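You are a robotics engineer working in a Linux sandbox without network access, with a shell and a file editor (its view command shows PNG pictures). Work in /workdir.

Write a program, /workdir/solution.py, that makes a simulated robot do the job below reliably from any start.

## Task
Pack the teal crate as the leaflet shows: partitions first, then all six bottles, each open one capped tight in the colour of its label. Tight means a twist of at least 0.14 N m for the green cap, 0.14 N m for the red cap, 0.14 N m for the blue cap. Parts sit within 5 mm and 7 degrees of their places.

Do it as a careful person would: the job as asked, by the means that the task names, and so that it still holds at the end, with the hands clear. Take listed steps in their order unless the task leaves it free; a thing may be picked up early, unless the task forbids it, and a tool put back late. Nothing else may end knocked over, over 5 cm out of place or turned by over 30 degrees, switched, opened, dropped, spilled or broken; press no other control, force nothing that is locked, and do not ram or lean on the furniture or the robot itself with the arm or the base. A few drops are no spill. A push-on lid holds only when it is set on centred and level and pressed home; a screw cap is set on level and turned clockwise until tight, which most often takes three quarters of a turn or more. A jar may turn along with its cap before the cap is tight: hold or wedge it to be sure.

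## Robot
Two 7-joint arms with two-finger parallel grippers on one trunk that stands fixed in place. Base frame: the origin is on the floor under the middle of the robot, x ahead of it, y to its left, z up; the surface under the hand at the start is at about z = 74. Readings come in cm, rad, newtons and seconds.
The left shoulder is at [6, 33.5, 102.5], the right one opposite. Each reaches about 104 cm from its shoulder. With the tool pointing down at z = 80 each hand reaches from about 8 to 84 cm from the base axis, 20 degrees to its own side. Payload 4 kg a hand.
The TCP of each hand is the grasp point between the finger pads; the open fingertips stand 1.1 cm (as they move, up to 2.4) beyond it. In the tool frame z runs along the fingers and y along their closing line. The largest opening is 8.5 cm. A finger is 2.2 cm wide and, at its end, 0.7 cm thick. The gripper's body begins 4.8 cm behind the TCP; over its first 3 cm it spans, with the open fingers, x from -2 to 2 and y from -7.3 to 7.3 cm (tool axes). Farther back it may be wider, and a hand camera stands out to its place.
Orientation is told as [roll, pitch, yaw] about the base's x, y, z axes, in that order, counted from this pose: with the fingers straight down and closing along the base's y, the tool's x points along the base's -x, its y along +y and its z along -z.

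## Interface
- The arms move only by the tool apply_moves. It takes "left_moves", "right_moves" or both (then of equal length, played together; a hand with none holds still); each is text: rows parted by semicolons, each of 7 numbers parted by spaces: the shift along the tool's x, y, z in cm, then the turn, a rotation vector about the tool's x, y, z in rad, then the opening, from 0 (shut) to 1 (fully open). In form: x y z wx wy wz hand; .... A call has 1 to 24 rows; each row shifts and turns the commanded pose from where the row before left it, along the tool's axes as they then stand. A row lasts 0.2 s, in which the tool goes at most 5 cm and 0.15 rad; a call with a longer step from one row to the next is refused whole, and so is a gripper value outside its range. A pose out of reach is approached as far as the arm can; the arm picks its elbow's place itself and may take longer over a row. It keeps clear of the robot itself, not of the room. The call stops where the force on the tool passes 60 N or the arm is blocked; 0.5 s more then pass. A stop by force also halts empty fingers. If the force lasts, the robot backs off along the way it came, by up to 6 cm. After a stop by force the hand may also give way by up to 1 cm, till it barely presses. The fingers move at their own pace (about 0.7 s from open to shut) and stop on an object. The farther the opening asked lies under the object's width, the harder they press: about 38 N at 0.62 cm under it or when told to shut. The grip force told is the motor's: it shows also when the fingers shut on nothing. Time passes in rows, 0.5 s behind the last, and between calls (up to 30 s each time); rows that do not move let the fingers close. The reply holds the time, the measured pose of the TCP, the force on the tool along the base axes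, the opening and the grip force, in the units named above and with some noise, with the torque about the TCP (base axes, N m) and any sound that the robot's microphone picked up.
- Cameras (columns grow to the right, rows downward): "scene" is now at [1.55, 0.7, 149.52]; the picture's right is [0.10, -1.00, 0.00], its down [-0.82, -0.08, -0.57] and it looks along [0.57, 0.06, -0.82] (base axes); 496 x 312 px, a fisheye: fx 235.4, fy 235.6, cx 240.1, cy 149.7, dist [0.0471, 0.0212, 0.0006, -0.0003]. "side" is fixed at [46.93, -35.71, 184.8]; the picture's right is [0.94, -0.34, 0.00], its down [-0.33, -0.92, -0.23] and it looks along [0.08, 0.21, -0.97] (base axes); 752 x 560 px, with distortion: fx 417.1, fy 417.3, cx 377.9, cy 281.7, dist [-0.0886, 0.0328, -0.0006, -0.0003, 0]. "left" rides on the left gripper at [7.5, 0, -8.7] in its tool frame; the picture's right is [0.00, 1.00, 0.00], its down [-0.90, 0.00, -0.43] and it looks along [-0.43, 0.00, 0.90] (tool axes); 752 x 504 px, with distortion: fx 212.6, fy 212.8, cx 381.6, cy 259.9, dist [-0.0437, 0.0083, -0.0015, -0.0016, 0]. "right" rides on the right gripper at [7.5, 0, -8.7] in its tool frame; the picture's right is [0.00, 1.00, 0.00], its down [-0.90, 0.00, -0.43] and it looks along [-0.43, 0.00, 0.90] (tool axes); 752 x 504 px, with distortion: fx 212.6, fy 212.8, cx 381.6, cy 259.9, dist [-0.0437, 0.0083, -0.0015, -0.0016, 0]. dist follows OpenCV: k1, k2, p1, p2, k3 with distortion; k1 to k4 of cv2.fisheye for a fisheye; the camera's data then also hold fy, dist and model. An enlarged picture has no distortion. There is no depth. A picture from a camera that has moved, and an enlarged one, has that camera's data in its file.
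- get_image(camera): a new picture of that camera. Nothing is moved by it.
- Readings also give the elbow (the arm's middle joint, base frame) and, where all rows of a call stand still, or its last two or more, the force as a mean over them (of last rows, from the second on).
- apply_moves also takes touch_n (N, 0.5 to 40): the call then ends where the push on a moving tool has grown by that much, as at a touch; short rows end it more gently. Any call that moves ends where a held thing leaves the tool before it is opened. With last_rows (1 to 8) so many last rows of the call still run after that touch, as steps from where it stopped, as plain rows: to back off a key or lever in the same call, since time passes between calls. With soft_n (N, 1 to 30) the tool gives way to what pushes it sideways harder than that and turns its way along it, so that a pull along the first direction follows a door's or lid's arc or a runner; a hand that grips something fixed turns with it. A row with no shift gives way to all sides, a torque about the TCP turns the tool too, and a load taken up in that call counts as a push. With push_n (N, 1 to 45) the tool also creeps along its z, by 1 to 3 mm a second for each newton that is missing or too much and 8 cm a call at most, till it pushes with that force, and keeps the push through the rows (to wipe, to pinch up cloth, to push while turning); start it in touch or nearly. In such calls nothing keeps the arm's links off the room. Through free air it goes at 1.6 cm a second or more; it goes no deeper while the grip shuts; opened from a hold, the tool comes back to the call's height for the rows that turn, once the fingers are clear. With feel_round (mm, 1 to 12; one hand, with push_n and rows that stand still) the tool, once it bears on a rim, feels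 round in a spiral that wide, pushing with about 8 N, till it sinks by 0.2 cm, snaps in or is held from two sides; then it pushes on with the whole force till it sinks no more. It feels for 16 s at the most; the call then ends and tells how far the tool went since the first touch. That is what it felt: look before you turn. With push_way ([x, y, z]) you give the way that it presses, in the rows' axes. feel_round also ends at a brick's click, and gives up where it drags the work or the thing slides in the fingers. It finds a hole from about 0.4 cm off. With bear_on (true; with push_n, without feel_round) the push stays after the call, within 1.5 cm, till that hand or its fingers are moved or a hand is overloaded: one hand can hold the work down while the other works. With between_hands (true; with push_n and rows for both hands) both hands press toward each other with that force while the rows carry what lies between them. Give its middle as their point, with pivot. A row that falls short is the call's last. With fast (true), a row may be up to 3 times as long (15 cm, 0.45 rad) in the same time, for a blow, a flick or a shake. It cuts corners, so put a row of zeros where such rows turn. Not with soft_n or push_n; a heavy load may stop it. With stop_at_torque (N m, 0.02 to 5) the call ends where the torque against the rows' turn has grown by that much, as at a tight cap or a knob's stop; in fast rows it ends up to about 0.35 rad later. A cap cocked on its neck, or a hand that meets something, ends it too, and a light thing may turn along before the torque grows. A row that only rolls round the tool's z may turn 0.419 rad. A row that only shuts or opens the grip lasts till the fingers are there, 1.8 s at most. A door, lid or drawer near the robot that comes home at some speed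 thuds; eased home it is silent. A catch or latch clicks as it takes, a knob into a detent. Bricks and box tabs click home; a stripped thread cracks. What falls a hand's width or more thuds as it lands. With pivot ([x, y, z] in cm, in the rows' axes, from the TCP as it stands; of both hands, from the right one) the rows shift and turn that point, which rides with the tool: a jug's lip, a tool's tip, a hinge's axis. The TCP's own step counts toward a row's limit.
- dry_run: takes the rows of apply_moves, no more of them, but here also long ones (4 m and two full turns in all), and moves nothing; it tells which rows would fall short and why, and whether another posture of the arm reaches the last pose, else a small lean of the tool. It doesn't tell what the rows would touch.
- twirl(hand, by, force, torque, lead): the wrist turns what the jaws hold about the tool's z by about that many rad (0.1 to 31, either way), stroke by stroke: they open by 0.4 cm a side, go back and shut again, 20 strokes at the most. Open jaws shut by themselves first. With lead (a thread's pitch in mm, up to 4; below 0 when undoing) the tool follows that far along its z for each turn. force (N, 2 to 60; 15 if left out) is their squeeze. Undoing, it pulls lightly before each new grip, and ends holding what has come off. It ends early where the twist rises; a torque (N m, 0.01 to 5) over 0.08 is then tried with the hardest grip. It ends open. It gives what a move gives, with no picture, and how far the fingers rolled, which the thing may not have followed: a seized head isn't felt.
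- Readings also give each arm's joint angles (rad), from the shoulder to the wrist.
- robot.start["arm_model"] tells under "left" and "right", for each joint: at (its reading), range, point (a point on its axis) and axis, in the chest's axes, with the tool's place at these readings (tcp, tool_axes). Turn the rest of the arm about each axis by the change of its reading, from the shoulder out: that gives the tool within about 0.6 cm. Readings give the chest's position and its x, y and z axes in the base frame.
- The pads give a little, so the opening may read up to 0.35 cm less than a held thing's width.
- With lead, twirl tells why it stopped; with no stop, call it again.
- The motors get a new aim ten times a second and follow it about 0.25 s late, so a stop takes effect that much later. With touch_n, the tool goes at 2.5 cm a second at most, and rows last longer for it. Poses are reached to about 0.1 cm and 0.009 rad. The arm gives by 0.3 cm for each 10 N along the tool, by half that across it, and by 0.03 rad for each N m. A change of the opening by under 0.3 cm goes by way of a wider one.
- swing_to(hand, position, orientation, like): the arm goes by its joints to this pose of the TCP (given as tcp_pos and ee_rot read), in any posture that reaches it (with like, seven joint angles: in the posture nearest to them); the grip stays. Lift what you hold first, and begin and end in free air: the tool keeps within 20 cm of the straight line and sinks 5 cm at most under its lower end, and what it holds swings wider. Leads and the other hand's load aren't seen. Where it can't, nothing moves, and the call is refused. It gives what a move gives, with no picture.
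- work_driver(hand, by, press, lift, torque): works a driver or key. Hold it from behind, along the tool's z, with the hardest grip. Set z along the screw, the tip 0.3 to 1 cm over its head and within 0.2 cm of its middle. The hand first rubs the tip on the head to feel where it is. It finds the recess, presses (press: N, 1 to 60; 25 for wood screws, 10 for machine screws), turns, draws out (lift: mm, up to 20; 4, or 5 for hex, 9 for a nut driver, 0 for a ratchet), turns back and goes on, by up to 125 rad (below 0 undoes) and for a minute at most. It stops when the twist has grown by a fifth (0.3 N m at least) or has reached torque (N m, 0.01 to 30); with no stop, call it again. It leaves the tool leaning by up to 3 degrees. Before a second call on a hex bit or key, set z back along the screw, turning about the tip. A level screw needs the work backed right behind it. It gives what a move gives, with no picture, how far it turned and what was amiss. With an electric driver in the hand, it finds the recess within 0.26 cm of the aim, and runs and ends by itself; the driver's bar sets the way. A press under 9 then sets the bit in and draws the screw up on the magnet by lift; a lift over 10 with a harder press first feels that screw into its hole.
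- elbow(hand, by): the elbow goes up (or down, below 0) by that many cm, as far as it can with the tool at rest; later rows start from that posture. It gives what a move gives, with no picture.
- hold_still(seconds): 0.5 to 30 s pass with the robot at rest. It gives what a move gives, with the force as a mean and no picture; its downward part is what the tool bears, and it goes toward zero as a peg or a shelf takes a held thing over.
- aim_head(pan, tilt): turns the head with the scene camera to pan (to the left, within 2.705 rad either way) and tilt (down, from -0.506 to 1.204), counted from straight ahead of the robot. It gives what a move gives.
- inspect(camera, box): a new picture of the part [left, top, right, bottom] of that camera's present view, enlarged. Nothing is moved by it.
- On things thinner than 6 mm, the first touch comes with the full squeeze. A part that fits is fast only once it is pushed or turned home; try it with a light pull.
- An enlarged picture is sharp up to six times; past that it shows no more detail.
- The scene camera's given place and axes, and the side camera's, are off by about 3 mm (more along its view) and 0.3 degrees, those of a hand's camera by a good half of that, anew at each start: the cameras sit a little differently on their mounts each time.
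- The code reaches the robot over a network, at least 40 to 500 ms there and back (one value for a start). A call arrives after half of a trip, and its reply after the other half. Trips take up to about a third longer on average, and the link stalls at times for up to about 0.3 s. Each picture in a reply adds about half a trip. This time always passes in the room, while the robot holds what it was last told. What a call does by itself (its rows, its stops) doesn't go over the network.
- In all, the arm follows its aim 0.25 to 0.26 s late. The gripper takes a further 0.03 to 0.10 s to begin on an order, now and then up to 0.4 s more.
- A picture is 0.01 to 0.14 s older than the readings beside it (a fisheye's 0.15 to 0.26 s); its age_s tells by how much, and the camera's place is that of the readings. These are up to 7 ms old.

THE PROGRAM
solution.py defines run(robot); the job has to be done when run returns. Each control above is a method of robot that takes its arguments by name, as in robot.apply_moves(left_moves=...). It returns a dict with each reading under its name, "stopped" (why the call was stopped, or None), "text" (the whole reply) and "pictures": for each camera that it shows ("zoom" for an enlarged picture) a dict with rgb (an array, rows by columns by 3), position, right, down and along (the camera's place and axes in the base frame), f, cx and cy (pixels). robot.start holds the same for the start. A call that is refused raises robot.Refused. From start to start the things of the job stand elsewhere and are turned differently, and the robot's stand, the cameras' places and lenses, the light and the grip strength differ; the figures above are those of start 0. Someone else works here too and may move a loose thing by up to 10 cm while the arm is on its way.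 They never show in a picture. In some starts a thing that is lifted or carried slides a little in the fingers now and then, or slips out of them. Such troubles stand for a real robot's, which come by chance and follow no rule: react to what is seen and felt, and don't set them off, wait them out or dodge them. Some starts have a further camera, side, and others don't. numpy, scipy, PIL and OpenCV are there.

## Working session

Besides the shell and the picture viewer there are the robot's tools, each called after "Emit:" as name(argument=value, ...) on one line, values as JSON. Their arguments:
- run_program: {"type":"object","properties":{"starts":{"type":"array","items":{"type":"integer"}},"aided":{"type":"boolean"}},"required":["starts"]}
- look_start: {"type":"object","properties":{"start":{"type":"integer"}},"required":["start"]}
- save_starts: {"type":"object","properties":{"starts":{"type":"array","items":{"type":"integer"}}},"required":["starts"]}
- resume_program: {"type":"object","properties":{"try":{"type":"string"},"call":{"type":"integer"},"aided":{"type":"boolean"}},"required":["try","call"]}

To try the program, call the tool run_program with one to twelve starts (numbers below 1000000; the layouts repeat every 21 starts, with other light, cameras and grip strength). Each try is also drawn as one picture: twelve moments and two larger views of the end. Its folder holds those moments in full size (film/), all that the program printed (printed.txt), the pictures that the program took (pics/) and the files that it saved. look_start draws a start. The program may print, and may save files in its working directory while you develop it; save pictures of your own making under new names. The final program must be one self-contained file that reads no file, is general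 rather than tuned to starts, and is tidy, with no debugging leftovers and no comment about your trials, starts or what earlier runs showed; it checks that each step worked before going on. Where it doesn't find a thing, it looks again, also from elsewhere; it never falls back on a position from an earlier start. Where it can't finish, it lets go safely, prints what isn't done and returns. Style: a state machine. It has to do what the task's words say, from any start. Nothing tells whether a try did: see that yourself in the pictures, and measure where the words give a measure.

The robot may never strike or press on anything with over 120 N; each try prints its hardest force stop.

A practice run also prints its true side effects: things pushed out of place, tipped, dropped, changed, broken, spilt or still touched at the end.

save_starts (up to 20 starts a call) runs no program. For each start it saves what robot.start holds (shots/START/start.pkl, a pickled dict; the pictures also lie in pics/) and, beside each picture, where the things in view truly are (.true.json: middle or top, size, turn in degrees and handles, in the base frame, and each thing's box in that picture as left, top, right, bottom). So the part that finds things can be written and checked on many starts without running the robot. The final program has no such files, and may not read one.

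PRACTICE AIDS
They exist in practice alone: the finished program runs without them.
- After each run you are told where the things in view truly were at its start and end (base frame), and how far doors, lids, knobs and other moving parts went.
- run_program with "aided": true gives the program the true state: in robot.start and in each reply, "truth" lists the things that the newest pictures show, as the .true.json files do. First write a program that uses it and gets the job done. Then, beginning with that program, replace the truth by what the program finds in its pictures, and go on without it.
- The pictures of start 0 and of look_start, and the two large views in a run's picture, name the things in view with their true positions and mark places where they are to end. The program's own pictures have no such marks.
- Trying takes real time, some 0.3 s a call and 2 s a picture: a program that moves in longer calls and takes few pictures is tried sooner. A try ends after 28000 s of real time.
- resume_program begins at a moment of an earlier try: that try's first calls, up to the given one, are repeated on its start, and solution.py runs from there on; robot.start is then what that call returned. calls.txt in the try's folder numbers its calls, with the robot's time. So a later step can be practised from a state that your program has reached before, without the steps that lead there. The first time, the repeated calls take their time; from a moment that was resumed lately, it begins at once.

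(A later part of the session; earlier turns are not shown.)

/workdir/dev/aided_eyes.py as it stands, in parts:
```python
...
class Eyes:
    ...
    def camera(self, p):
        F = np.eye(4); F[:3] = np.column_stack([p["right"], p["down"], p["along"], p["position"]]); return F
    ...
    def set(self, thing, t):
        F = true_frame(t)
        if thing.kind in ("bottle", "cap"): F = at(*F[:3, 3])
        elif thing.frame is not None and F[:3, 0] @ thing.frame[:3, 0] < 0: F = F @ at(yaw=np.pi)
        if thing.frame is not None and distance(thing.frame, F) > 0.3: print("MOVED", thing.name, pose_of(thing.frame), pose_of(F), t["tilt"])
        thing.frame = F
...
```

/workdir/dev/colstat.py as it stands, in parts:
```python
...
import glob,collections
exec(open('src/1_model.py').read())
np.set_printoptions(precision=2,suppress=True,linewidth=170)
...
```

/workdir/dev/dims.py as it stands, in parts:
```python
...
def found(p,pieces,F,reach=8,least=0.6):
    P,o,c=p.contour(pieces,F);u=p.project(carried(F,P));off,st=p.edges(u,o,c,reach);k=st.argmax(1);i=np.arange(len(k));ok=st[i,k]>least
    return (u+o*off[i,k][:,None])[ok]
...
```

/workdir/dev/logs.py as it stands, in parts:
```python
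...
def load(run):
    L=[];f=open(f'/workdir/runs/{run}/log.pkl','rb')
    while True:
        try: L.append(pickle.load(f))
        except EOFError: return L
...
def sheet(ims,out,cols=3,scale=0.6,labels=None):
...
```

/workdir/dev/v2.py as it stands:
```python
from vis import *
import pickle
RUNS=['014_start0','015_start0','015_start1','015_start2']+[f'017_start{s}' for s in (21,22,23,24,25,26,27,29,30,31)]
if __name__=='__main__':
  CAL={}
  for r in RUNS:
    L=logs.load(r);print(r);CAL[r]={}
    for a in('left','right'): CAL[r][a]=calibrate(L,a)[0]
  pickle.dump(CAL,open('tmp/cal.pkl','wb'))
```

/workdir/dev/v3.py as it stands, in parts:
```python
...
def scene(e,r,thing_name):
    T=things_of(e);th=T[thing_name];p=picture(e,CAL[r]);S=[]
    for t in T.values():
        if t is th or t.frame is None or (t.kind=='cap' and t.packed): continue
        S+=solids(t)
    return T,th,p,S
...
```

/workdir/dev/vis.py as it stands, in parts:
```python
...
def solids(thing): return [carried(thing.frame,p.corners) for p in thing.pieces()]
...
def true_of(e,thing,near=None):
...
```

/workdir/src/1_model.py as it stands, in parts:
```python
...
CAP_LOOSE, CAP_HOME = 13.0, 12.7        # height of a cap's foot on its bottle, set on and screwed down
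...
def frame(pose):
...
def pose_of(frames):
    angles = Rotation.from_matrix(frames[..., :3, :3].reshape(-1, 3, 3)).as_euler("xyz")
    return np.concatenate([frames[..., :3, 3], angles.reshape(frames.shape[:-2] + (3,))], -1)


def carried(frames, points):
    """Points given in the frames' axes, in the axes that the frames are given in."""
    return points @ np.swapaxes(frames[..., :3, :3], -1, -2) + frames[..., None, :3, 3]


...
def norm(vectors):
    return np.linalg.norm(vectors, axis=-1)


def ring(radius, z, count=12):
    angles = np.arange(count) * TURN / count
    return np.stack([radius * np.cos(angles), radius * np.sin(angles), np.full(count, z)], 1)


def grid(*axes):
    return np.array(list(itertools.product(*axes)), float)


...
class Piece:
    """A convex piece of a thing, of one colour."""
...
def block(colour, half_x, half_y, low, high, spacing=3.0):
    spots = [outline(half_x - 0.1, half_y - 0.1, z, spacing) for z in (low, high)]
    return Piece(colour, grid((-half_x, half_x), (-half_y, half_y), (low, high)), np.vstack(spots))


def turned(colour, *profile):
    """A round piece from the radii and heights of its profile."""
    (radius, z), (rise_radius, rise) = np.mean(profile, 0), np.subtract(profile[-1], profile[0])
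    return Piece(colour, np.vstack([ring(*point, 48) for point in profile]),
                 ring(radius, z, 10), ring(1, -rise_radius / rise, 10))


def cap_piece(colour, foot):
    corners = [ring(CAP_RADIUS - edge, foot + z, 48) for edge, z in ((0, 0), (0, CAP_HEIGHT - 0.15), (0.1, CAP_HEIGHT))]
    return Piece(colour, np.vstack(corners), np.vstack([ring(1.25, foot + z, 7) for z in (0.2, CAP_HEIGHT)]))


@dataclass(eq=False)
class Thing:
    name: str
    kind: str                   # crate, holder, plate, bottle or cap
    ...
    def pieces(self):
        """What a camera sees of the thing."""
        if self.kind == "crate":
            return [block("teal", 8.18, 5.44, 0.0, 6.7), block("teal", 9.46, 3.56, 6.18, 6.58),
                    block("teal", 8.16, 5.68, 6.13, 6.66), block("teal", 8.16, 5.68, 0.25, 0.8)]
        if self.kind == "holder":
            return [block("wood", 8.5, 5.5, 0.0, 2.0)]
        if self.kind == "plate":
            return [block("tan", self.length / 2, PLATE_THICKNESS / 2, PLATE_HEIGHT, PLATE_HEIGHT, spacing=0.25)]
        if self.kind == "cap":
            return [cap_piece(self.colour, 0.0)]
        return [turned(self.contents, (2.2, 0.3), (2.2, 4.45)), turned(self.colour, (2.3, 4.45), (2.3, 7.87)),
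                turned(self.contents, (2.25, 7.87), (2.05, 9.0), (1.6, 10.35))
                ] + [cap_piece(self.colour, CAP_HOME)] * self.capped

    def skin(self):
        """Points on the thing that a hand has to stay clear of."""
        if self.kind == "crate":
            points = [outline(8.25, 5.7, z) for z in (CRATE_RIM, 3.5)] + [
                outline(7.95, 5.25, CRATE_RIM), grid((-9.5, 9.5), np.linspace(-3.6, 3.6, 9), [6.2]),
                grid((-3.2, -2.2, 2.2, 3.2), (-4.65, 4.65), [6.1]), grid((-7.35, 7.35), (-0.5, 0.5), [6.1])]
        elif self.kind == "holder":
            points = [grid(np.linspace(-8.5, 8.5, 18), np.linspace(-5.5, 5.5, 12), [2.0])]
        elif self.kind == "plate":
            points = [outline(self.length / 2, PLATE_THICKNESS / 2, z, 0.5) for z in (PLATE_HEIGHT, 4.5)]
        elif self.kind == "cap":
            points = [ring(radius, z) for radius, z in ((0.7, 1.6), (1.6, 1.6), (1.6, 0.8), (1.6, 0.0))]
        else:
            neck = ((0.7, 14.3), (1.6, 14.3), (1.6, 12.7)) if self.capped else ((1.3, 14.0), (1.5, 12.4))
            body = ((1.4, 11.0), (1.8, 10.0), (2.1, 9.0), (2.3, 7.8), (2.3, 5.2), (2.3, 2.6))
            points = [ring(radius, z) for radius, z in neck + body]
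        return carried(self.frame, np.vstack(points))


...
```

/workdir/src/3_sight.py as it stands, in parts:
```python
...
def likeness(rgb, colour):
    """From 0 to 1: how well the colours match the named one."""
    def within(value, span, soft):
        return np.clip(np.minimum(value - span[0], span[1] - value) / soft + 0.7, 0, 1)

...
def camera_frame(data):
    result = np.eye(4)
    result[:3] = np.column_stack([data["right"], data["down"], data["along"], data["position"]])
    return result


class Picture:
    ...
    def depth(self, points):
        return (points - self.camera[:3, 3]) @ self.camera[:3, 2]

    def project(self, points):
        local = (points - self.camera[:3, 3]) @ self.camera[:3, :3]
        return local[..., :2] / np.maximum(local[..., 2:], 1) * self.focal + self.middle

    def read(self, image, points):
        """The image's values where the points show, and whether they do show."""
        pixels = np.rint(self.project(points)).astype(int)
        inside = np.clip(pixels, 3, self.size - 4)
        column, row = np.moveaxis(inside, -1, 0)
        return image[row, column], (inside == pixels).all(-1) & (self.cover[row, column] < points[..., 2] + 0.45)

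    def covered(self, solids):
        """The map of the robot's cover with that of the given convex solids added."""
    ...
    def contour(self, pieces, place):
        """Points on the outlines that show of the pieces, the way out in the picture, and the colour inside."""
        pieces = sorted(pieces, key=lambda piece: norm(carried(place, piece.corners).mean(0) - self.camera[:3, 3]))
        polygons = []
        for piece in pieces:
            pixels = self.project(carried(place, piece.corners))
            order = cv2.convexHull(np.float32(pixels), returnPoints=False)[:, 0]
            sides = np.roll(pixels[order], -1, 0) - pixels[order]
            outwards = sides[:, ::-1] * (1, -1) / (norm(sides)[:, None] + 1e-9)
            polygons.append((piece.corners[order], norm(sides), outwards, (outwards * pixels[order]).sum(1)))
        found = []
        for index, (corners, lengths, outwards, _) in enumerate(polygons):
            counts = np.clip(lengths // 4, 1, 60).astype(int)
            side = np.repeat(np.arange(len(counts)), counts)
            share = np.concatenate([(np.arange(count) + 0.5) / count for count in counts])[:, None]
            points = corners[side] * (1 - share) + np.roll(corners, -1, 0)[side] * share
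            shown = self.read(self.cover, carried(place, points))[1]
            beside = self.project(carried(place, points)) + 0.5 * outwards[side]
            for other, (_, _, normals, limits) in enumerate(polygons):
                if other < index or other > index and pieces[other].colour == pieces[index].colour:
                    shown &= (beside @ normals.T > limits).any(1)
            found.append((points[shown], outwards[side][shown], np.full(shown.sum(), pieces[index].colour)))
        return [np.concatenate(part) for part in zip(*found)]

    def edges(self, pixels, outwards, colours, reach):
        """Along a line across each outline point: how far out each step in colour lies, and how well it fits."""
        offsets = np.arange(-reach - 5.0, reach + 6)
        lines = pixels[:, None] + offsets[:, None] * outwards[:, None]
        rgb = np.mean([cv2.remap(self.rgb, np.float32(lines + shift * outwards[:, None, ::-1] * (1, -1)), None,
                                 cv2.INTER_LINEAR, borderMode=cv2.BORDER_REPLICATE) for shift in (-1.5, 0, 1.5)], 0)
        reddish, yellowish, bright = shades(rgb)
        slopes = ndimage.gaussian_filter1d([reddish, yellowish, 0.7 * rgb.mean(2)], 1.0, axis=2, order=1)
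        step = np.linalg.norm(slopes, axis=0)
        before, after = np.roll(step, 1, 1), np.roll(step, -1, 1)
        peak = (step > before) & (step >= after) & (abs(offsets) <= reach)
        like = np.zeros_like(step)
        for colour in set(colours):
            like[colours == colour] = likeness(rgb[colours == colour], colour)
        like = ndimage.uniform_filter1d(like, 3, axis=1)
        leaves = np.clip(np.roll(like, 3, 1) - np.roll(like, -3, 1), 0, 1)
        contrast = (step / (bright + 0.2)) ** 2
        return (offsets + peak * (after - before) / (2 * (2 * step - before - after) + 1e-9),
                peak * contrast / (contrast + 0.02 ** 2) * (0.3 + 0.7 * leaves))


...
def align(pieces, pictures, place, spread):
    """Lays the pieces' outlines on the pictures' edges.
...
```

View /workdir/tmp/a.png

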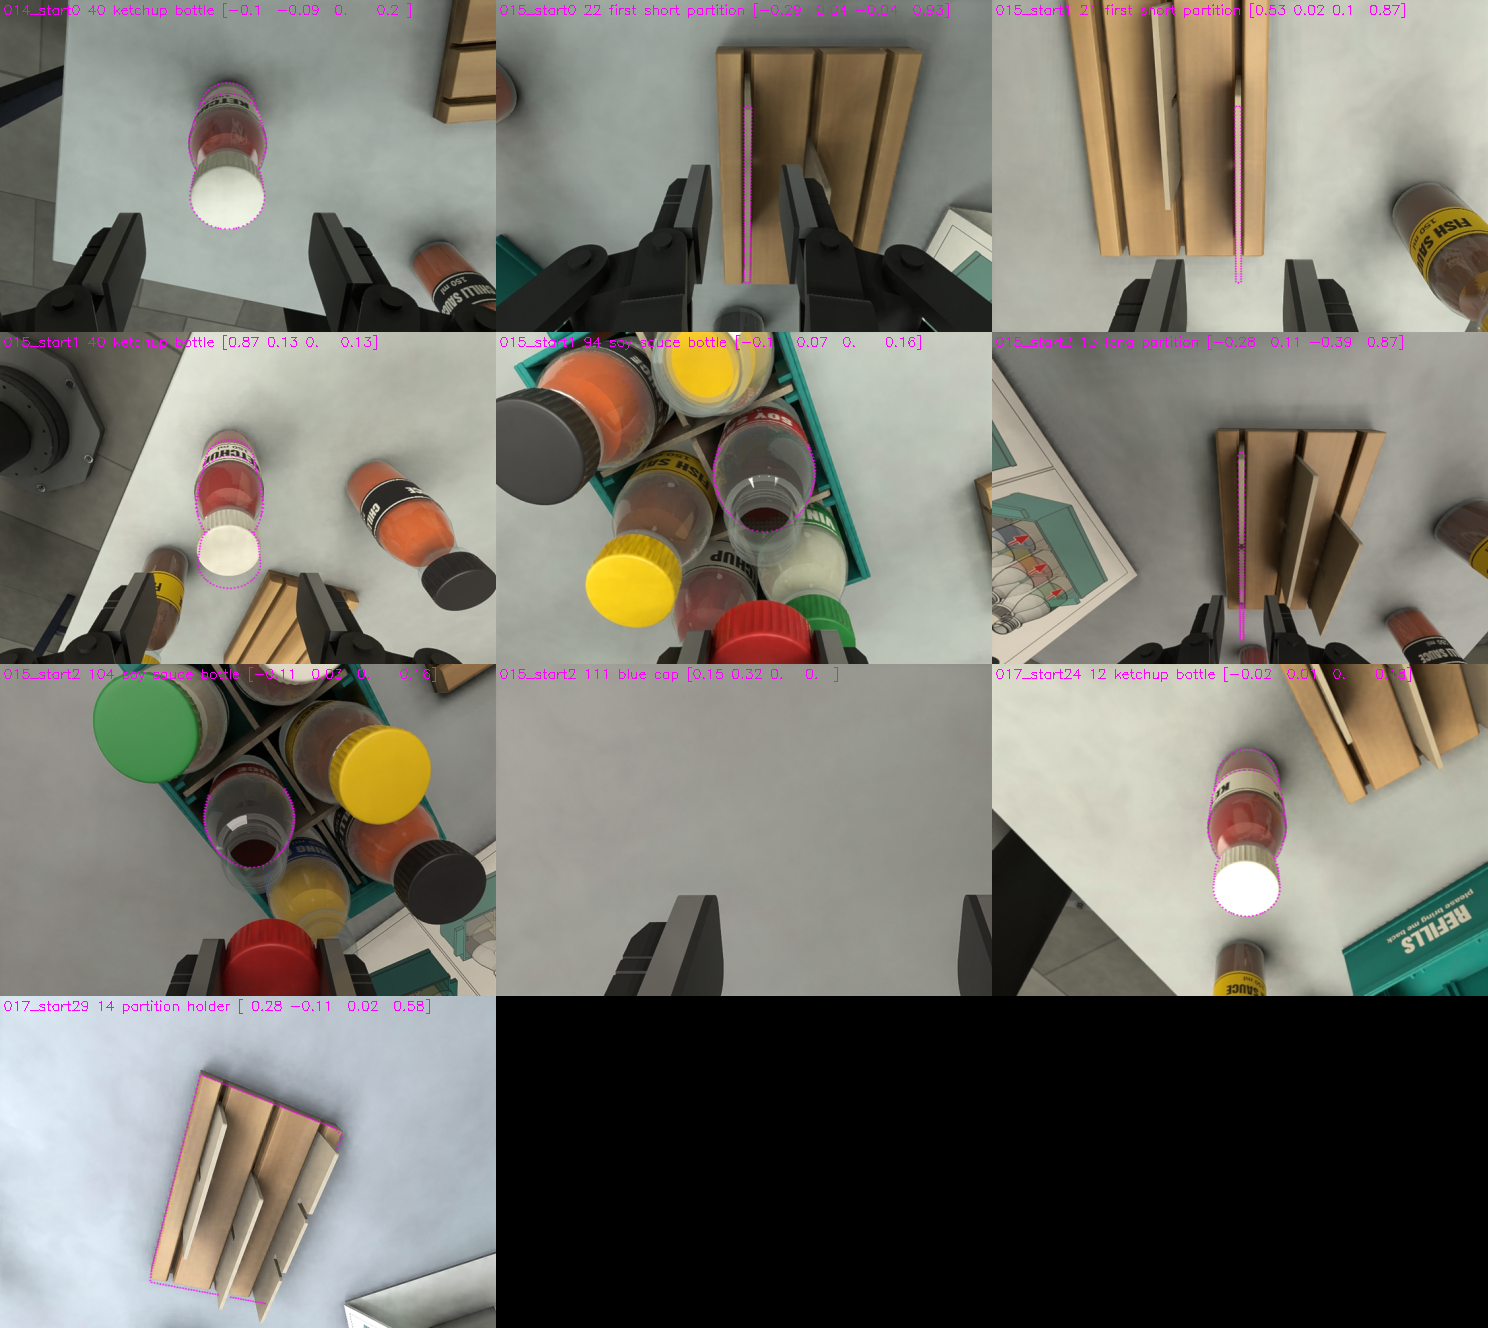

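```bash
cd /workdir && python - <<'EOF'
s=open('src/3_sight.py').read()
s=s.replace("counts = np.clip(lengths // 4, 1, 60).astype(int)","counts = np.clip(lengths // 4, 8 if len(lengths) == 4 else 1, 40).astype(int)")
s=s.replace("if other < index or other > index and pieces[other].colour == pieces[index].colour:","if other < index or other > index and plain:")
s=s.replace("        found = []\n        for index, (corners","        found, plain = [], len({piece.colour for piece in pieces}) == 1\n        for index, (corners")
open('src/3_sight.py','w').write(s)
EOF
cat > dev/v4.py <<'EOF'
from v3 import *
import matplotlib;matplotlib.use('Agg');import matplotlib.pyplot as plt
H=collections.defaultdict(list)
for r in RUNS:
    L=logs.load(r)
    for i,e in enumerate(L):
        if e['tag'] not in('locate','close'): continue
        T,th,p,S=scene(e,r,e['name'])
        if th.kind in('crate','plate') or th.packed: continue
        p.cover=p.covered(S);F=true_of(e,th)
        if abs(F[2,3]-74)>1: continue
        f=align(th.pieces(),[p],lambda c,p:F@frame(c),[.05,.05,0,0,0,.005*(th.kind=='holder')]);G=F@frame(f.change)
        P,o,c=p.contour(th.pieces(),G)
        if not len(P): continue
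        W=carried(G,P);off,st=p.edges(p.project(W),o,c,14)
        v=p.camera[:3,3]-G[:3,3];v[2]=0;v/=norm(v);rad=W-G[:3,3];rad[:,2]=0;cs=rad@v/norm(rad)
        up=((p.project(W+[0,0,.01])-p.project(W))*o).sum(1)*100;out=((p.project(W+.01*rad/norm(rad)[:,None])-p.project(W))*o).sum(1)*100
        for k in range(len(P)):
            z=P[k,2];ringz=[x for x in(0,.3,1.45,1.6,2.0,4.45,7.87,9.0,10.35,12.7,14.15,14.3) if abs(z-x)<1e-3]
            if th.kind=='holder': key=('holder',str(ringz));sc=out[k]
            elif ringz and abs(cs[k])>.6 and abs(up[k])>5: key=(th.kind,f'z {ringz[0]} '+('near' if cs[k]>0 else 'far'));sc=up[k]
            elif not ringz: key=(th.kind,'side r %d'%np.searchsorted([4.45,7.87,9,10.35],z));sc=out[k]
            else: continue
            H[key+((th.name.split()[0],) if 0 else ())].append(np.c_[off[k]/sc,st[k]][st[k]>0])
fig,ax=plt.subplots(4,4,figsize=(16,11))
for a,k in zip(ax.flat,sorted(H)):
    v=np.vstack(H[k]);a.hist(v[:,0],np.arange(-.6,.6,.025),weights=v[:,1]/len(H[k]));a.set_title(f'{k} {len(H[k])}');a.grid()
plt.tight_layout();plt.savefig('tmp/a.png',dpi=85)
EOF
python dev/v4.py
```

```text
Traceback (most recent call last):
  File "/workdir/dev/v4.py", line 2, in <module>
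    import matplotlib;matplotlib.use('Agg');import matplotlib.pyplot as plt
    ^^^^^^^^^^^^^^^^^
ModuleNotFoundError: No module named 'matplotlib'
```

```bash
cd /workdir && python - <<'EOF'
s=open('dev/v4.py').read()
s=s.replace("import matplotlib;matplotlib.use('Agg');import matplotlib.pyplot as plt\n","")
s=s[:s.index('fig,ax=')]+'''
print(' '*32,' '.join('%3d'%round(100*x) for x in np.arange(-.5,.55,.05)))
for k in sorted(H):
    v=np.vstack(H[k]);h=np.histogram(v[:,0],np.arange(-.525,.55,.05),weights=v[:,1]/len(H[k]))[0];print(str(k).ljust(32),' '.join('%3d'%round(100*x) for x in h),len(H[k]))
'''
open('dev/v4.py','w').write(s)
EOF
python dev/v4.py
```

```text
                                 -50 -45 -40 -35 -30 -25 -20 -15 -10  -5   0   5  10  15  20  25  30  35  40  45  50
('bottle', 'side r 0')             5   5   5   6   5   4   5   4   5   8   9   7   7   3   2   3   1   1   2   2   2 922
('bottle', 'side r 1')             2   2   3   5   5   6   6   7  13   7  17  20   1   0   0   1   0   0   0   0   0 1900
('bottle', 'side r 2')             3   5   5   6   5   4   2   3   9  14  20  12  13   0   0   0   0   0   0   0   0 589
('bottle', 'side r 3')             2   3   2   3   3   3   4   8  17  23  13   9  10   3   0   0   0   0   0   0   0 432
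('bottle', 'side r 4')             0   0   1   2   2   3   4   6   9  10  64   2   2   2   2   1   1   0   0   1   0 882
('bottle', 'z 0.3 near')           1   1   1   1   1   2   2   3   2   1   1   1   2   4   3   4   2   1   1   2   2 737
('bottle', 'z 10.35 far')          3   2   1   2   1   3   7  12  10  14  33   4   1   1   1   1   1   1   1   1   1 457
('bottle', 'z 12.7 near')          0   3   3   3   2   1   1   1   2   5  34  19  18   8   2   0   0   0   0   0   1 1168
('bottle', 'z 14.15 far')          0   0   0   1   2   2   2   0   4  27  35   2   0   0   0   0   0   0   0   0   0 1045
('bottle', 'z 14.3 far')           0   0   0   0   1   0   0   0   0  27  39   6   0   0   0   0   0   0   1   0   1 348
('bottle', 'z 4.45 near')          0   1   3   7  13   7   4   9  11   3   7   7  18  16   7   2   3   4   8   7   4 1369
('bottle', 'z 7.87 far')           1   1   1   1   1   1   1   2   3   3   5   2   2   1   2   1   2   1   3   5   3 61
('bottle', 'z 7.87 near')          5   2   4  12  12   9   5   2   3   5  10  12   9   5   4   4   3   3   3   2   1 1701
('bottle', 'z 9.0 far')            3   3   2   4   4   4   6   6   9   8   5   1   1   1   1   1   1   2   3   2   2 620
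('cap', 'side r 0')                0   0   0   0   0   1   2   4   9  31  59   0   2   3   2   2   3   1   0   0   0 456
('cap', 'z 0 near')                0   0   0   0   1   0   0   0   0   0   9  48  16  17   3   1   1   1   1   1   1 925
('cap', 'z 1.45 far')              0   0   0   0   0   0   0   2  23  53  21   0   0   0   0   0   0   0   0   0   0 1246
('cap', 'z 1.6 far')               0   0   0   0   0   0   0   0   0  99   0   0   0   0   0   1   0   1   0   0   0 10
('holder', '[0]')                  5   9   5   7   5   9   6   4   5  10  58   3   0   0   1   2   4   2   2   1   1 400
('holder', '[2.0]')                1   1   1   1   2   2   3   6  14  43  23   0   0   0   1   1   1   1   2   1   1 1727
('holder', '[]')                   1   2   2   1   3   2   4   2   7  33  31   3   6   2   1   1   1   0   1   1   0 44
```

```bash
cd /workdir && python - <<'EOF'
s=open('src/1_model.py').read()
a=s.index('        return [turned(self.contents, (2.2, 0.3)');b=s.index('    def skin(self):')
s=s[:a]+'''        return [turned(self.contents, (2.15, 0.5), (2.25, 4.15)), turned(self.colour, (2.32, 4.15), (2.32, 7.92)),
                turned(self.contents, (2.28, 7.92), (2.02, 9.0), (1.58, 10.35))
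                ] + [cap_piece(self.colour, CAP_HOME)] * self.capped

'''+s[b:]
a=s.index('def turned(');b=s.index('@dataclass(eq=False)\nclass Thing')
s=s[:a]+'''def turned(colour, *profile):
    """A round piece from the radii and heights of its profile."""
    radii, heights = np.transpose(profile)
    slope = (radii[0] - radii[-1]) / np.ptp(heights)
    spots = [ring(np.interp(z, heights, radii) - 0.1, z, 9) for z in (heights[0] + 0.6, heights[-1] - 0.6)]
    return Piece(colour, np.vstack([ring(*point, 48) for point in profile]), np.vstack(spots),
                 np.tile(ring(1, slope, 9), (2, 1)))


def cap_piece(colour, foot):
    corners = [ring(radius, foot + z, 48) for radius, z in ((1.58, 0.05), (1.58, 1.43), (1.48, 1.58))]
    return Piece(colour, np.vstack(corners), np.vstack([ring(1.3, foot + z, 7) for z in (0.2, 1.5)]))


'''+s[b:]
s=s.replace('block("wood", 8.5, 5.5, 0.0, 2.0)','block("wood", 8.47, 5.47, 0.0, 1.98)')
open('src/1_model.py','w').write(s)
s=open('src/3_sight.py').read()
a=s.index('            for other, (_, _, normals');b=s.index('    def edges(')
s=s[:a]+'''            within = np.array([(beside @ normals.T < limits).all(1) for _, _, normals, limits in polygons])
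            within[index] = False
            shown &= ~within[:None if plain else index].any(0)
            colours = np.where(within.any(0), names[within.argmax(0)], "")
            colours = np.column_stack([np.full(len(side), names[index]), colours])
            found.append((points[shown], outwards[side][shown], colours[shown]))
        return [np.concatenate(part) for part in zip(*found)]

'''+s[b:]
s=s.replace("        found, plain = [], len({piece.colour for piece in pieces}) == 1\n","        found, names = [], np.array([piece.colour for piece in pieces])\n        plain = len(set(names)) == 1\n")
s=s.replace("and the colour inside.","and the colours either side.")
a=s.index('        like = np.zeros_like(step)');b=s.index('        contrast = ')
s=s[:a]+'''        like = np.zeros_like(step)
        for sign, names in zip((1, -1), colours.T):
            for colour in set(names) - {""}:
                like[names == colour] += sign * likeness(rgb[names == colour], colour)
        like = ndimage.uniform_filter1d(like, 3, axis=1)
        leaves = np.clip(np.roll(like, 3, 1) - np.roll(like, -3, 1), 0, 1)
'''+s[b:]
open('src/3_sight.py','w').write(s)
EOF
python dev/v3.py 0.2
```

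```text
cap close                          50 mean [0.03 0.02 0.  ] sd [0.06 0.06 0.  ] max 0.18 q [0.68 0.82] n 52.0 err 0.01 t 0.01
cap locate                         13 mean [-0.03  0.04  0.  ] sd [0.06 0.09 0.  ] max 0.32 q [0.   0.94] n 0.0 err 0.5 t 0.01
chilli sauce bottle close          20 mean [0.03 0.01 0.  ] sd [0.05 0.06 0.  ] max 0.13 q [0.34 0.42] n 172.0 err 0.01 t 0.02
chilli sauce bottle locate         4 mean [0.05 0.04 0.  ] sd [0.03 0.03 0.  ] max 0.09 q [0.33 0.43] n 166.0 err 0.02 t 0.02
cooking oil bottle close           14 mean [ 0. -0.  0.] sd [0.06 0.03 0.  ] max 0.12 q [0.21 0.26] n 159.0 err 0.01 t 0.02
cooking oil bottle locate          4 mean [0.03 0.01 0.  ] sd [0.05 0.03 0.  ] max 0.08 q [0.23 0.27] n 120.0 err 0.02 t 0.02
cooking oil bottle packed locate   3 mean [-0.02  0.05  0.  ] sd [0.12 0.03 0.  ] max 0.14 q [0.23 0.28] n 143.0 err 0.02 t 0.02
crate locate                       42 mean [-0.01  0.01 -0.14] sd [0.08 0.06 0.18] max 0.21 q [0.71 0.93] n 101.0 err 0.02 t 0.02
fish sauce bottle close            20 mean [0.02 0.01 0.  ] sd [0.05 0.07 0.  ] max 0.16 q [0.33 0.48] n 133.0 err 0.01 t 0.02
fish sauce bottle locate           9 mean [-0.    0.08  0.  ] sd [0.04 0.04 0.  ] max 0.12 q [0.29 0.42] n 166.0 err 0.01 t 0.02
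holder close                       15 mean [ 0.   -0.01 -0.09] sd [0.08 0.09 0.21] max 0.24 q [0.54 0.81] n 112.0 err 0.02 t 0.01
ketchup bottle close               19 mean [0.02 0.01 0.  ] sd [0.06 0.05 0.  ] max 0.15 q [0.25 0.32] n 133.0 err 0.01 t 0.02
ketchup bottle locate              14 mean [-0.05  0.01  0.  ] sd [0.04 0.08 0.  ] max 0.12 q [0.22 0.3 ] n 152.0 err 0.02 t 0.02
plate locate                       24 mean [-0.05 -0.01 -0.07] sd [0.12 0.06 0.17] max 0.3 q [0.61 0.83] n 96.0 err 0.04 t 0.01
soy sauce bottle close             18 mean [0.   0.01 0.  ] sd [0.11 0.04 0.  ] max 0.26 q [0.18 0.24] n 112.0 err 0.02 t 0.02
soy sauce bottle locate            4 mean [-0.07  0.01  0.  ] sd [0.05 0.02 0.  ] max 0.11 q [0.24 0.28] n 127.0 err 0.02 t 0.02
soy sauce bottle packed locate     4 mean [-0.08  0.02  0.  ] sd [0.1  0.04 0.  ] max 0.17 q [0.23 0.33] n 131.0 err 0.02 t 0.02
vinegar bottle close               17 mean [0.04 0.   0.  ] sd [0.07 0.06 0.  ] max 0.15 q [0.23 0.3 ] n 128.0 err 0.01 t 0.02
vinegar bottle locate              4 mean [0.05 0.04 0.  ] sd [0.03 0.03 0.  ] max 0.1 q [0.34 0.38] n 122.0 err 0.02 t 0.02
vinegar bottle packed locate       4 mean [-0.05  0.02  0.  ] sd [0.07 0.05 0.  ] max 0.14 q [0.32 0.39] n 135.0 err 0.02 t 0.02
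10
014_start0 22 first short partition [-0.29 -0.02 -0.07  0.86]
015_start0 21 first short partition [-0.21  0.06 -0.04  0.9 ]
015_start0 22 first short partition [-0.3   0.04 -0.04  0.86]
015_start2 88 crate [ 0.21  0.01 -0.1   0.94]
015_start2 111 blue cap [0.15 0.32 0.   0.  ]
017_start22 32 soy sauce bottle [-0.1   0.03  0.    0.19]
017_start24 27 soy sauce bottle [0.05 0.01 0.   0.19]
017_start27 31 soy sauce bottle [-0.05  0.01  0.    0.18]
017_start29 14 partition holder [ 0.24 -0.12  0.04  0.54]
017_start29 33 soy sauce bottle [ 0.26 -0.02  0.    0.28]
```

```bash
cd /workdir && cat > dev/v5.py <<'EOF'
from v3 import *
for r in ['015_start1','015_start2']:
    L=logs.load(r);held=None;print(r)
    for i,e in enumerate(L):
        if e['tag']=='gripped': held=(e['name'],e['hold'],e['arm'])
        if e['tag'] in('check','trouble'): held=None
        if not(e['name']=='crate' or e['tag']=='check'): continue
        T,th,p,S=scene(e,r,'crate')
        if held:
            h=T[held[0]];h.frame=frame(e['hand'])@np.linalg.inv(held[1])
            S=[s for t in T.values() if t is not th and not(t.kind=='cap' and t.packed) for s in solids(t)]
        p.cover=p.covered(S);F=true_of(e,th)
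        f=align(th.pieces(),[p],lambda c,p:F@frame(c),[.3,.3,0,0,0,.03]);G=pose_of(F@frame(f.change))
        f2=align(th.pieces(),[p],lambda c,p:F@frame(c),[.3,.3,.3,0,0,.03])
        camerr=(np.linalg.inv(frame(e['hand']))@camera_frame(e['pic']))[:3,3]
        print(i,e['tag'],e['arm'],G[[0,1]],np.degrees(G[5]).round(2),'true',F[:2,3],'q',round(f.quality,2),f.points,'dz',round(f2.change[2],2),'hand',e['hand'][[2,3,4,5]],camerr,e['pic']['age_s'])
EOF
python dev/v5.py
```

```text
015_start1
4 calib left [55.72  3.54] -172.43 true [55.7  3.6] q 0.91 210 dz -0.03 hand [94.99  0.01  0.    0.06] [-7.48 -0.05  8.67] 0.023
5 calib left [55.72  3.55] -172.4 true [55.7  3.6] q 0.9 221 dz 0.02 hand [99.05  0.    0.    1.66] [-7.58  0.03  8.7 ] 0.049
6 calib left [55.73  3.56] -172.47 true [55.7  3.6] q 0.95 187 dz -0.04 hand [94.96  0.    0.    3.56] [-7.54  0.07  8.71] 0.043
7 calib left [55.73  3.54] -172.43 true [55.7  3.6] q 0.96 220 dz -0.01 hand [101.9    0.    -0.     5.06] [-7.41  0.09  8.72] 0.022
8 calib right [55.7   3.55] -172.56 true [55.7  3.6] q 0.91 218 dz 0.0 hand [95.04  0.   -0.    1.24] [-7.54  0.    8.73] 0.024
9 calib right [55.7   3.54] -172.51 true [55.7  3.6] q 0.96 191 dz -0.02 hand [99.03  0.   -0.    2.84] [-7.49  0.07  8.76] 0.025
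10 calib right [55.69  3.55] -172.55 true [55.7  3.6] q 0.96 204 dz 0.01 hand [94.97 -0.   -0.    4.74] [-7.48 -0.04  8.78] 0.035
11 calib right [55.7   3.55] -172.59 true [55.7  3.6] q 0.97 196 dz 0.01 hand [101.97   0.    -0.     6.25] [-7.59 -0.05  8.68] 0.048
16 locate left [55.74  3.53] -172.45 true [55.7  3.6] q 0.96 159 dz -0.03 hand [96.37 -0.    0.    3.28] [-7.49  0.1   8.7 ] 0.045
19 locate left [55.73  3.5 ] -172.46 true [55.7  3.6] q 0.97 120 dz 0.01 hand [87.66 -0.    0.    3.29] [-7.53  0.07  8.77] 0.021
20 check left [55.66  3.59] -172.25 true [55.6  3.6] q 0.93 200 dz -0.03 hand [96.19 -0.    0.    3.28] [-7.51  0.07  8.7 ] 0.026
25 locate left [55.65  3.6 ] -172.21 true [55.6  3.6] q 0.89 209 dz 0.02 hand [96.47  0.    0.    1.72] [-7.58  0.07  8.7 ] 0.047
28 locate left [55.63  3.57] -172.22 true [55.6  3.6] q 0.88 174 dz 0.02 hand [87.59  0.    0.    1.72] [-7.59  0.02  8.7 ] 0.049
29 check left [55.7   3.62] -172.13 true [55.7  3.6] q 0.88 227 dz 0.02 hand [96.34  0.    0.    1.71] [-7.57 -0.02  8.69] 0.038
34 locate left [55.69  3.61] -172.13 true [55.7  3.6] q 0.86 211 dz 0.03 hand [96.44 -0.   -0.01  1.71] [-7.56  0.05  8.75] 0.036
37 locate left [55.7   3.61] -172.15 true [55.7  3.6] q 0.84 169 dz 0.03 hand [87.5  -0.   -0.    1.71] [-7.57 -0.02  8.75] 0.044
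38 check left [55.6   3.68] -171.88 true [55.6  3.7] q 0.81 228 dz 0.04 hand [96.17  0.    0.    1.71] [-7.57 -0.01  8.72] 0.026
43 locate left [55.57  3.7 ] -171.94 true [55.6  3.7] q 0.96 188 dz -0.01 hand [104.74   0.    -0.17   5.24] [-7.45 -0.05  8.71] 0.019
45 check left [55.61  3.71] -171.93 true [55.6  3.7] q 0.95 192 dz -0.03 hand [96.04  0.   -0.18  5.24] [-7.47  0.01  8.69] 0.018
50 locate left [55.61  3.71] -171.93 true [55.6  3.7] q 0.97 144 dz -0.01 hand [104.5   0.    0.    3.4] [-7.49  0.07  8.7 ] 0.031
52 check left [55.62  3.7 ] -171.91 true [55.6  3.7] q 0.95 197 dz -0.0 hand [96.24  0.    0.    3.4 ] [-7.52  0.05  8.69] 0.021
57 locate left [55.63  3.71] -171.91 true [55.6  3.7] q 0.96 198 dz -0.01 hand [104.65  -0.     0.     2.88] [-7.52  0.05  8.71] 0.036
59 check left [55.64  3.67] -171.88 true [55.6  3.7] q 0.95 194 dz -0.0 hand [96.22  0.    0.    2.88] [-7.55  0.07  8.72] 0.021
64 locate left [55.58  3.7 ] -171.95 true [55.6  3.7] q 0.94 158 dz -0.01 hand [104.74   0.    -0.17   4.98] [-7.4 -0.   8.7] 0.047
66 check left [55.62  3.7 ] -171.9 true [55.6  3.7] q 0.92 195 dz -0.01 hand [96.33  0.   -0.18  4.97] [-7.44 -0.02  8.68] 0.04
71 locate right [55.53  3.73] -172.04 true [55.6  3.7] q 0.95 191 dz -0.0 hand [104.91  -0.    -0.18   1.31] [-7.51  0.05  8.79] 0.035
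73 check right [55.54  3.74] -172.02 true [55.6  3.7] q 0.94 151 dz -0.0 hand [96.22  0.   -0.18  1.3 ] [-7.54  0.05  8.78] 0.047
78 locate right [55.58  3.69] -172.01 true [55.6  3.7] q 0.89 140 dz 0.03 hand [104.82   0.     0.     2.36] [-7.58  0.07  8.74] 0.051
80 check right [55.57  3.69] -171.98 true [55.6  3.7] q 0.93 114 dz -0.01 hand [96.18  0.    0.    2.36] [-7.52  0.07  8.75] 0.03
85 locate right [55.52  3.75] -172.0 true [55.6  3.7] q 0.91 127 dz -0.02 hand [92.91  0.04 -0.02  5.76] [-7.54 -0.08  8.73] 0.048
88 check right [55.53  3.72] -171.99 true [55.6  3.7] q 0.83 134 dz -0.02 hand [95.51 -0.04  0.07  3.35] [-7.43  0.05  8.79] 0.026
93 locate right [55.56  3.71] -172.08 true [55.6  3.7] q 0.96 135 dz -0.04 hand [92.87  0.   -0.14  6.02] [-7.49 -0.03  8.78] 0.035
96 check right [55.54  3.71] -172.1 true [55.6  3.7] q 0.88 157 dz -0.03 hand [95.47  0.01 -0.08  4.13] [-7.45 -0.    8.75] 0.036
101 locate right [55.53  3.71] -172.03 true [55.6  3.7] q 0.93 108 dz -0.02 hand [93.02  0.01  0.    6.02] [-7.55 -0.06  8.76] 0.044
104 check right [55.55  3.69] -172.17 true [55.6  3.7] q 0.86 124 dz -0.01 hand [95.61 -0.01 -0.01  4.14] [-7.42 -0.01  8.75] 0.046
111 check left [55.45  3.83] -171.75 true [55.6  3.7] q 0.96 101 dz -0.08 hand [110.06   0.    -0.     5.28] [-7.42 -0.03  8.64] 0.048
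015_start2
4 calib left [67.86 -1.99] 169.46 true [67.9 -2. ] q 0.94 204 dz 0.01 hand [95.01 -0.02 -0.03  0.08] [-7.53  0.03  8.68] 0.048
5 calib left [67.84 -1.98] 169.52 true [67.9 -2. ] q 0.94 221 dz 0.02 hand [99.02 -0.13  0.1   1.67] [-7.46  0.04  8.7 ] 0.047
6 calib left [67.85 -1.98] 169.45 true [67.9 -2. ] q 0.94 192 dz -0.05 hand [95.1   0.02  0.01  3.58] [-7.48 -0.05  8.64] 0.027
7 calib left [67.84 -1.98] 169.47 true [67.9 -2. ] q 0.96 211 dz -0.01 hand [101.97   0.13  -0.16   5.07] [-7.56 -0.02  8.69] 0.026
8 calib right [67.91 -1.98] 169.52 true [67.9 -2. ] q 0.89 218 dz 0.04 hand [94.95  0.    0.01  1.06] [-7.47  0.03  8.76] 0.046
9 calib right [67.95 -1.99] 169.55 true [67.9 -2. ] q 0.96 194 dz -0.01 hand [99.   -0.08  0.06  2.67] [-7.53 -0.07  8.77] 0.034
10 calib right [67.9  -1.99] 169.52 true [67.9 -2. ] q 0.96 204 dz -0.01 hand [94.91 -0.   -0.    4.57] [-7.52  0.03  8.78] 0.018
11 calib right [67.92 -1.97] 169.51 true [67.9 -2. ] q 0.92 205 dz 0.01 hand [101.96   0.1   -0.12   6.06] [-7.48  0.09  8.73] 0.017
16 locate left [67.86 -1.97] -10.54 true [67.9 -2. ] q 0.91 198 dz -0.01 hand [96.3   0.   -0.26 -0.18] [-7.55  0.05  8.65] 0.041
19 locate left [67.85 -1.95] -10.56 true [67.9 -2. ] q 0.93 146 dz 0.01 hand [87.61  0.   -0.26 -0.17] [-7.61  0.05  8.77] 0.019
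20 check left [67.87 -1.92] -10.29 true [67.9 -2. ] q 0.92 208 dz -0.01 hand [96.07  0.   -0.26 -0.18] [-7.55  0.05  8.7 ] 0.037
25 locate left [67.9  -1.96] -10.23 true [67.9 -2. ] q 0.92 211 dz 0.01 hand [96.55  0.07 -0.03  4.53] [-7.55 -0.05  8.72] 0.028
28 locate left [67.91 -1.95] -10.24 true [67.9 -2. ] q 0.94 177 dz -0.0 hand [87.78  0.   -0.    4.54] [-7.55 -0.08  8.58] 0.042
29 check left [67.96 -1.97] -10.3 true [68. -2.] q 0.93 233 dz 0.01 hand [96.19  0.06 -0.02  4.54] [-7.57 -0.03  8.7 ] 0.026
34 locate right [67.99 -1.92] -10.29 true [68. -2.] q 0.94 234 dz 0.02 hand [96.47  0.   -0.26  1.4 ] [-7.44 -0.    8.73] 0.018
37 locate right [68.   -1.97] -10.29 true [68. -2.] q 0.9 190 dz 0.03 hand [87.68  0.   -0.26  1.4 ] [-7.41  0.01  8.8 ] 0.023
38 check right [68.02 -1.87] -10.14 true [68. -2.] q 0.92 240 dz 0.02 hand [96.26 -0.01 -0.27  1.4 ] [-7.44 -0.03  8.73] 0.034
48 locate left [67.89 -1.94] -10.24 true [68. -2.] q 0.96 167 dz -0.02 hand [104.91   0.    -0.31   0.52] [-7.54  0.08  8.68] 0.02
50 check left [67.9 -1.9] -10.25 true [68. -2.] q 0.95 181 dz 0.0 hand [96.12  0.   -0.31  0.52] [-7.54  0.09  8.69] 0.026
60 locate left [67.95 -1.87] -10.17 true [68. -2.] q 0.88 157 dz -0.0 hand [104.73   0.    -0.32   0.  ] [-7.51  0.07  8.72] 0.051
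62 check left [67.92 -1.85] -10.2 true [68. -2.] q 0.88 175 dz 0.03 hand [96.15  0.   -0.31 -0.01] [-7.56  0.06  8.72] 0.034
67 locate left [67.93 -1.85] -10.26 true [68. -2.] q 0.9 101 dz -0.01 hand [104.9   -0.    -0.46   0.  ] [-7.54  0.06  8.68] 0.021
69 check left [67.96 -1.84] -10.22 true [68. -2.] q 0.93 86 dz 0.01 hand [96.26  0.   -0.45 -0.  ] [-7.53  0.07  8.7 ] 0.022
74 locate right [67.99 -1.82] -10.09 true [68. -2.] q 0.91 189 dz 0.04 hand [104.67  -0.    -0.17   1.05] [-7.42  0.01  8.75] 0.047
76 check right [68.   -1.91] -10.18 true [68. -2.] q 0.88 191 dz 0.03 hand [96.18  0.   -0.17  1.05] [-7.45  0.02  8.77] 0.036
81 locate right [68.01 -1.82] -10.09 true [68. -2.] q 0.94 162 dz 0.02 hand [104.79   0.    -0.32   0.79] [-7.45 -0.02  8.78] 0.038
83 check right [68.03 -1.87] -10.12 true [68. -2.] q 0.94 175 dz -0.0 hand [96.21  0.   -0.31  0.78] [-7.45  0.03  8.75] 0.023
88 locate right [68.04 -1.79] -10.08 true [68. -2.] q 0.94 134 dz -0.02 hand [104.92  -0.    -0.31   0.79] [-7.47 -0.02  8.69] 0.047
90 check right [68.01 -1.86] -10.13 true [68. -2.] q 0.85 163 dz 0.01 hand [96.24 -0.   -0.32  0.79] [-7.48  0.04  8.75] 0.017
95 locate right [67.98 -1.89] -10.14 true [68. -2.] q 0.9 106 dz -0.01 hand [92.76 -0.    0.    5.5 ] [-7.53  0.01  8.75] 0.03
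98 check right [67.99 -1.91] -10.2 true [68. -2.] q 0.9 101 dz -0.03 hand [95.66 -0.01  0.    3.61] [-7.53 -0.05  8.75] 0.022
103 locate right [68.04 -1.96] -10.26 true [68. -2.] q 0.94 101 dz -0.05 hand [92.51  0.03 -0.02  5.5 ] [-7.38 -0.01  8.69] 0.049
106 check right [68.03 -1.91] -10.17 true [68. -2.] q 0.95 136 dz 0.01 hand [95.41 -0.07  0.04  2.55] [-7.5  -0.04  8.76] 0.04
```

```bash
cd /workdir && cat > dev/v6.py <<'EOF'
from v3 import *
np.set_printoptions(precision=3)
for r in ['015_start1','015_start2','017_start27']:
    L=logs.load(r);print(r)
    for a in('left','right'):
        out=[]
        for i,e in enumerate(L):
            if e['arm']!=a: continue
            H=frame(e['hand']);C=camera_frame(e['pic']);d=C[:3,3]-H[:3,3]-H[:3,:3]@[-7.5,0,8.7]
            out.append(np.r_[e['time'],d,Rotation.from_matrix(H[:3,:3].T@C[:3,:3]).as_euler('xyz'),e['hand']])
        out=np.array(out);print(a,out[:,1:4].mean(0),out[:,1:4].std(0),out[:,4:7].std(0))
        if r=='015_start1' and a=='left': print(out[:45,[0,1,2,3,7,8,9,12]])
EOF
python dev/v6.py
```

```text
015_start1
left [ 0.015 -0.06  -0.006] [0.027 0.021 0.029] [0.002 0.001 0.001]
[[  3.      0.003  -0.068  -0.04   56.03   11.99  112.04   -0.3  ]
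 [ 19.7     0.021  -0.061   0.01   49.95   40.02  111.98    5.981]
 [ 58.2     0.026  -0.05   -0.035  52.12    5.07   94.99    0.061]
 [ 62.     -0.026  -0.08    0.     53.28    3.16   99.05    1.661]
 [ 66.2     0.067  -0.052   0.01   50.34    3.87   94.96    3.564]
 [ 69.8     0.114  -0.057   0.025  53.74    3.3   101.9     5.058]
 [120.4     0.029  -0.07   -0.04   68.98   29.01   96.45    1.78 ]
 [122.6    -0.014  -0.093  -0.015  69.     29.03   85.06    1.78 ]
 [131.      0.019  -0.06   -0.01   69.04   29.04   80.88    1.78 ]
 [135.      0.009  -0.1    -0.03   69.02   29.07   96.48    1.78 ]
 [138.7     0.006  -0.104   0.     55.67    3.63   96.37    3.279]
 [141.      0.035  -0.056   0.04   55.63    3.58   87.66    3.285]
 [141.      0.045  -0.066   0.07   55.63    3.58   87.66    3.285]
 [161.2     0.015  -0.069   0.     55.67    3.52   96.19    3.276]
 [170.1     0.014  -0.072  -0.027  61.76   26.67   96.48    1.78 ]
 [172.3     0.042  -0.05    0.023  61.92   26.63   84.95    1.779]
 [180.9     0.034  -0.052  -0.017  61.72   26.62   80.82    1.78 ]
 [184.9     0.014  -0.052  -0.027  61.83   26.62   96.41    1.78 ]
 [188.2    -0.055  -0.089   0.     58.68    1.31   96.47    1.716]
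 [190.6    -0.003  -0.076  -0.005  58.58    1.31   87.59    1.716]
 [190.6    -0.003  -0.096   0.005  58.58    1.31   87.59    1.716]
 [211.1     0.034  -0.067  -0.005  58.6     1.4    96.34    1.707]
 [216.2     0.033  -0.027  -0.015  66.21   23.55   96.39    1.78 ]
 [218.3     0.009  -0.03   -0.02   66.02   23.51   85.02    1.78 ]
 [226.6     0.023  -0.037  -0.005  66.29   23.56   80.8     1.78 ]
 [230.6     0.036  -0.091  -0.025  66.32   23.5    96.51    1.78 ]
 [233.9    -0.044  -0.069   0.048  53.19    0.57   96.44    1.712]
 [236.3     0.018  -0.056   0.003  53.47    0.35   87.5     1.712]
 [236.3     0.028  -0.066   0.053  53.47    0.35   87.5     1.712]
 [256.5     0.016  -0.071   0.018  53.36    0.67   96.17    1.71 ]
 [266.7     0.04   -0.055  -0.009  47.54   44.76  104.78    5.238]
 [268.9     0.04   -0.055  -0.049  47.53   44.75   92.8     5.238]
 [277.3    -0.01   -0.035  -0.009  47.59   44.77   88.6     5.238]
 [281.3    -0.01   -0.035  -0.019  47.52   44.75  104.88    5.238]
 [286.4    -0.026  -0.064   0.021  61.24    2.11  104.74    5.236]
 [286.4    -0.046  -0.054   0.031  61.24    2.11  104.74    5.236]
 [314.2     0.025  -0.023  -0.002  61.31    2.13   96.04    5.236]
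 [324.2    -0.005  -0.068   0.008  47.9    30.71  104.64    3.402]
 [326.4     0.018  -0.039   0.02   47.95   30.89   92.64    3.402]
 [334.6     0.017  -0.053  -0.025  47.93   30.69   88.56    3.402]
 [338.6     0.045  -0.085  -0.025  48.02   30.81  104.9     3.402]
 [342.6     0.005  -0.075   0.005  55.96    1.03  104.5     3.402]
 [342.6     0.005  -0.055   0.025  55.96    1.03  104.5     3.402]
 [374.9     0.03   -0.039  -0.005  56.05    1.13   96.24    3.401]
 [382.2     0.03   -0.046  -0.005  60.32   48.74  104.67    2.876]]
right [-0.045 -0.048  0.065] [0.03  0.031 0.031] [0.002 0.002 0.001]
015_start2
left [-0.042  0.048 -0.02 ] [0.025 0.027 0.031] [0.001 0.001 0.001]
right [0.012 0.042 0.054] [0.021 0.026 0.03 ] [0.001 0.001 0.001]
017_start27
left [ 0.06  -0.045 -0.026] [0.024 0.032 0.023] [0.001 0.001 0.001]
right [-0.011 -0.055  0.066] [0.024 0.026 0.038] [0.002 0.001 0.001]
```

```bash
cd /workdir && cat > dev/v7.py <<'EOF'
from v3 import *
ims=[];labs=[]
for r,i in [('015_start0',21),('015_start0',22),('015_start0',13),('015_start1',21),('015_start1',22),('015_start2',13),('015_start2',22),('015_start1',31)]:
    e=logs.load(r)[i];T,th,p,S=scene(e,r,e['name']);F=true_of(e,th)
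    for end in(-1,1):
        P=carried(F,grid([end*th.length/2],(-.15,.15),[6]));u=p.project(P);c=np.clip(u.mean(0).astype(int),(40,40),(711,462))
        im=cv2.resize(p.raw[c[1]-40:c[1]+40,c[0]-40:c[0]+40],None,fx=4.5,fy=4.5,interpolation=cv2.INTER_CUBIC)
        for q in u: cv2.circle(im,tuple(int(x) for x in (q-c+40+.5)*4.5),3,(255,0,255),-1)
        ims.append(im);labs.append(f'{r} {i} {end} {p.focal/p.depth(P[0]):.0f}px/cm')
logs.sheet(ims,'tmp/a.png',4,1.0,labs)
EOF
python dev/v7.py
```

```text
(no output)
```

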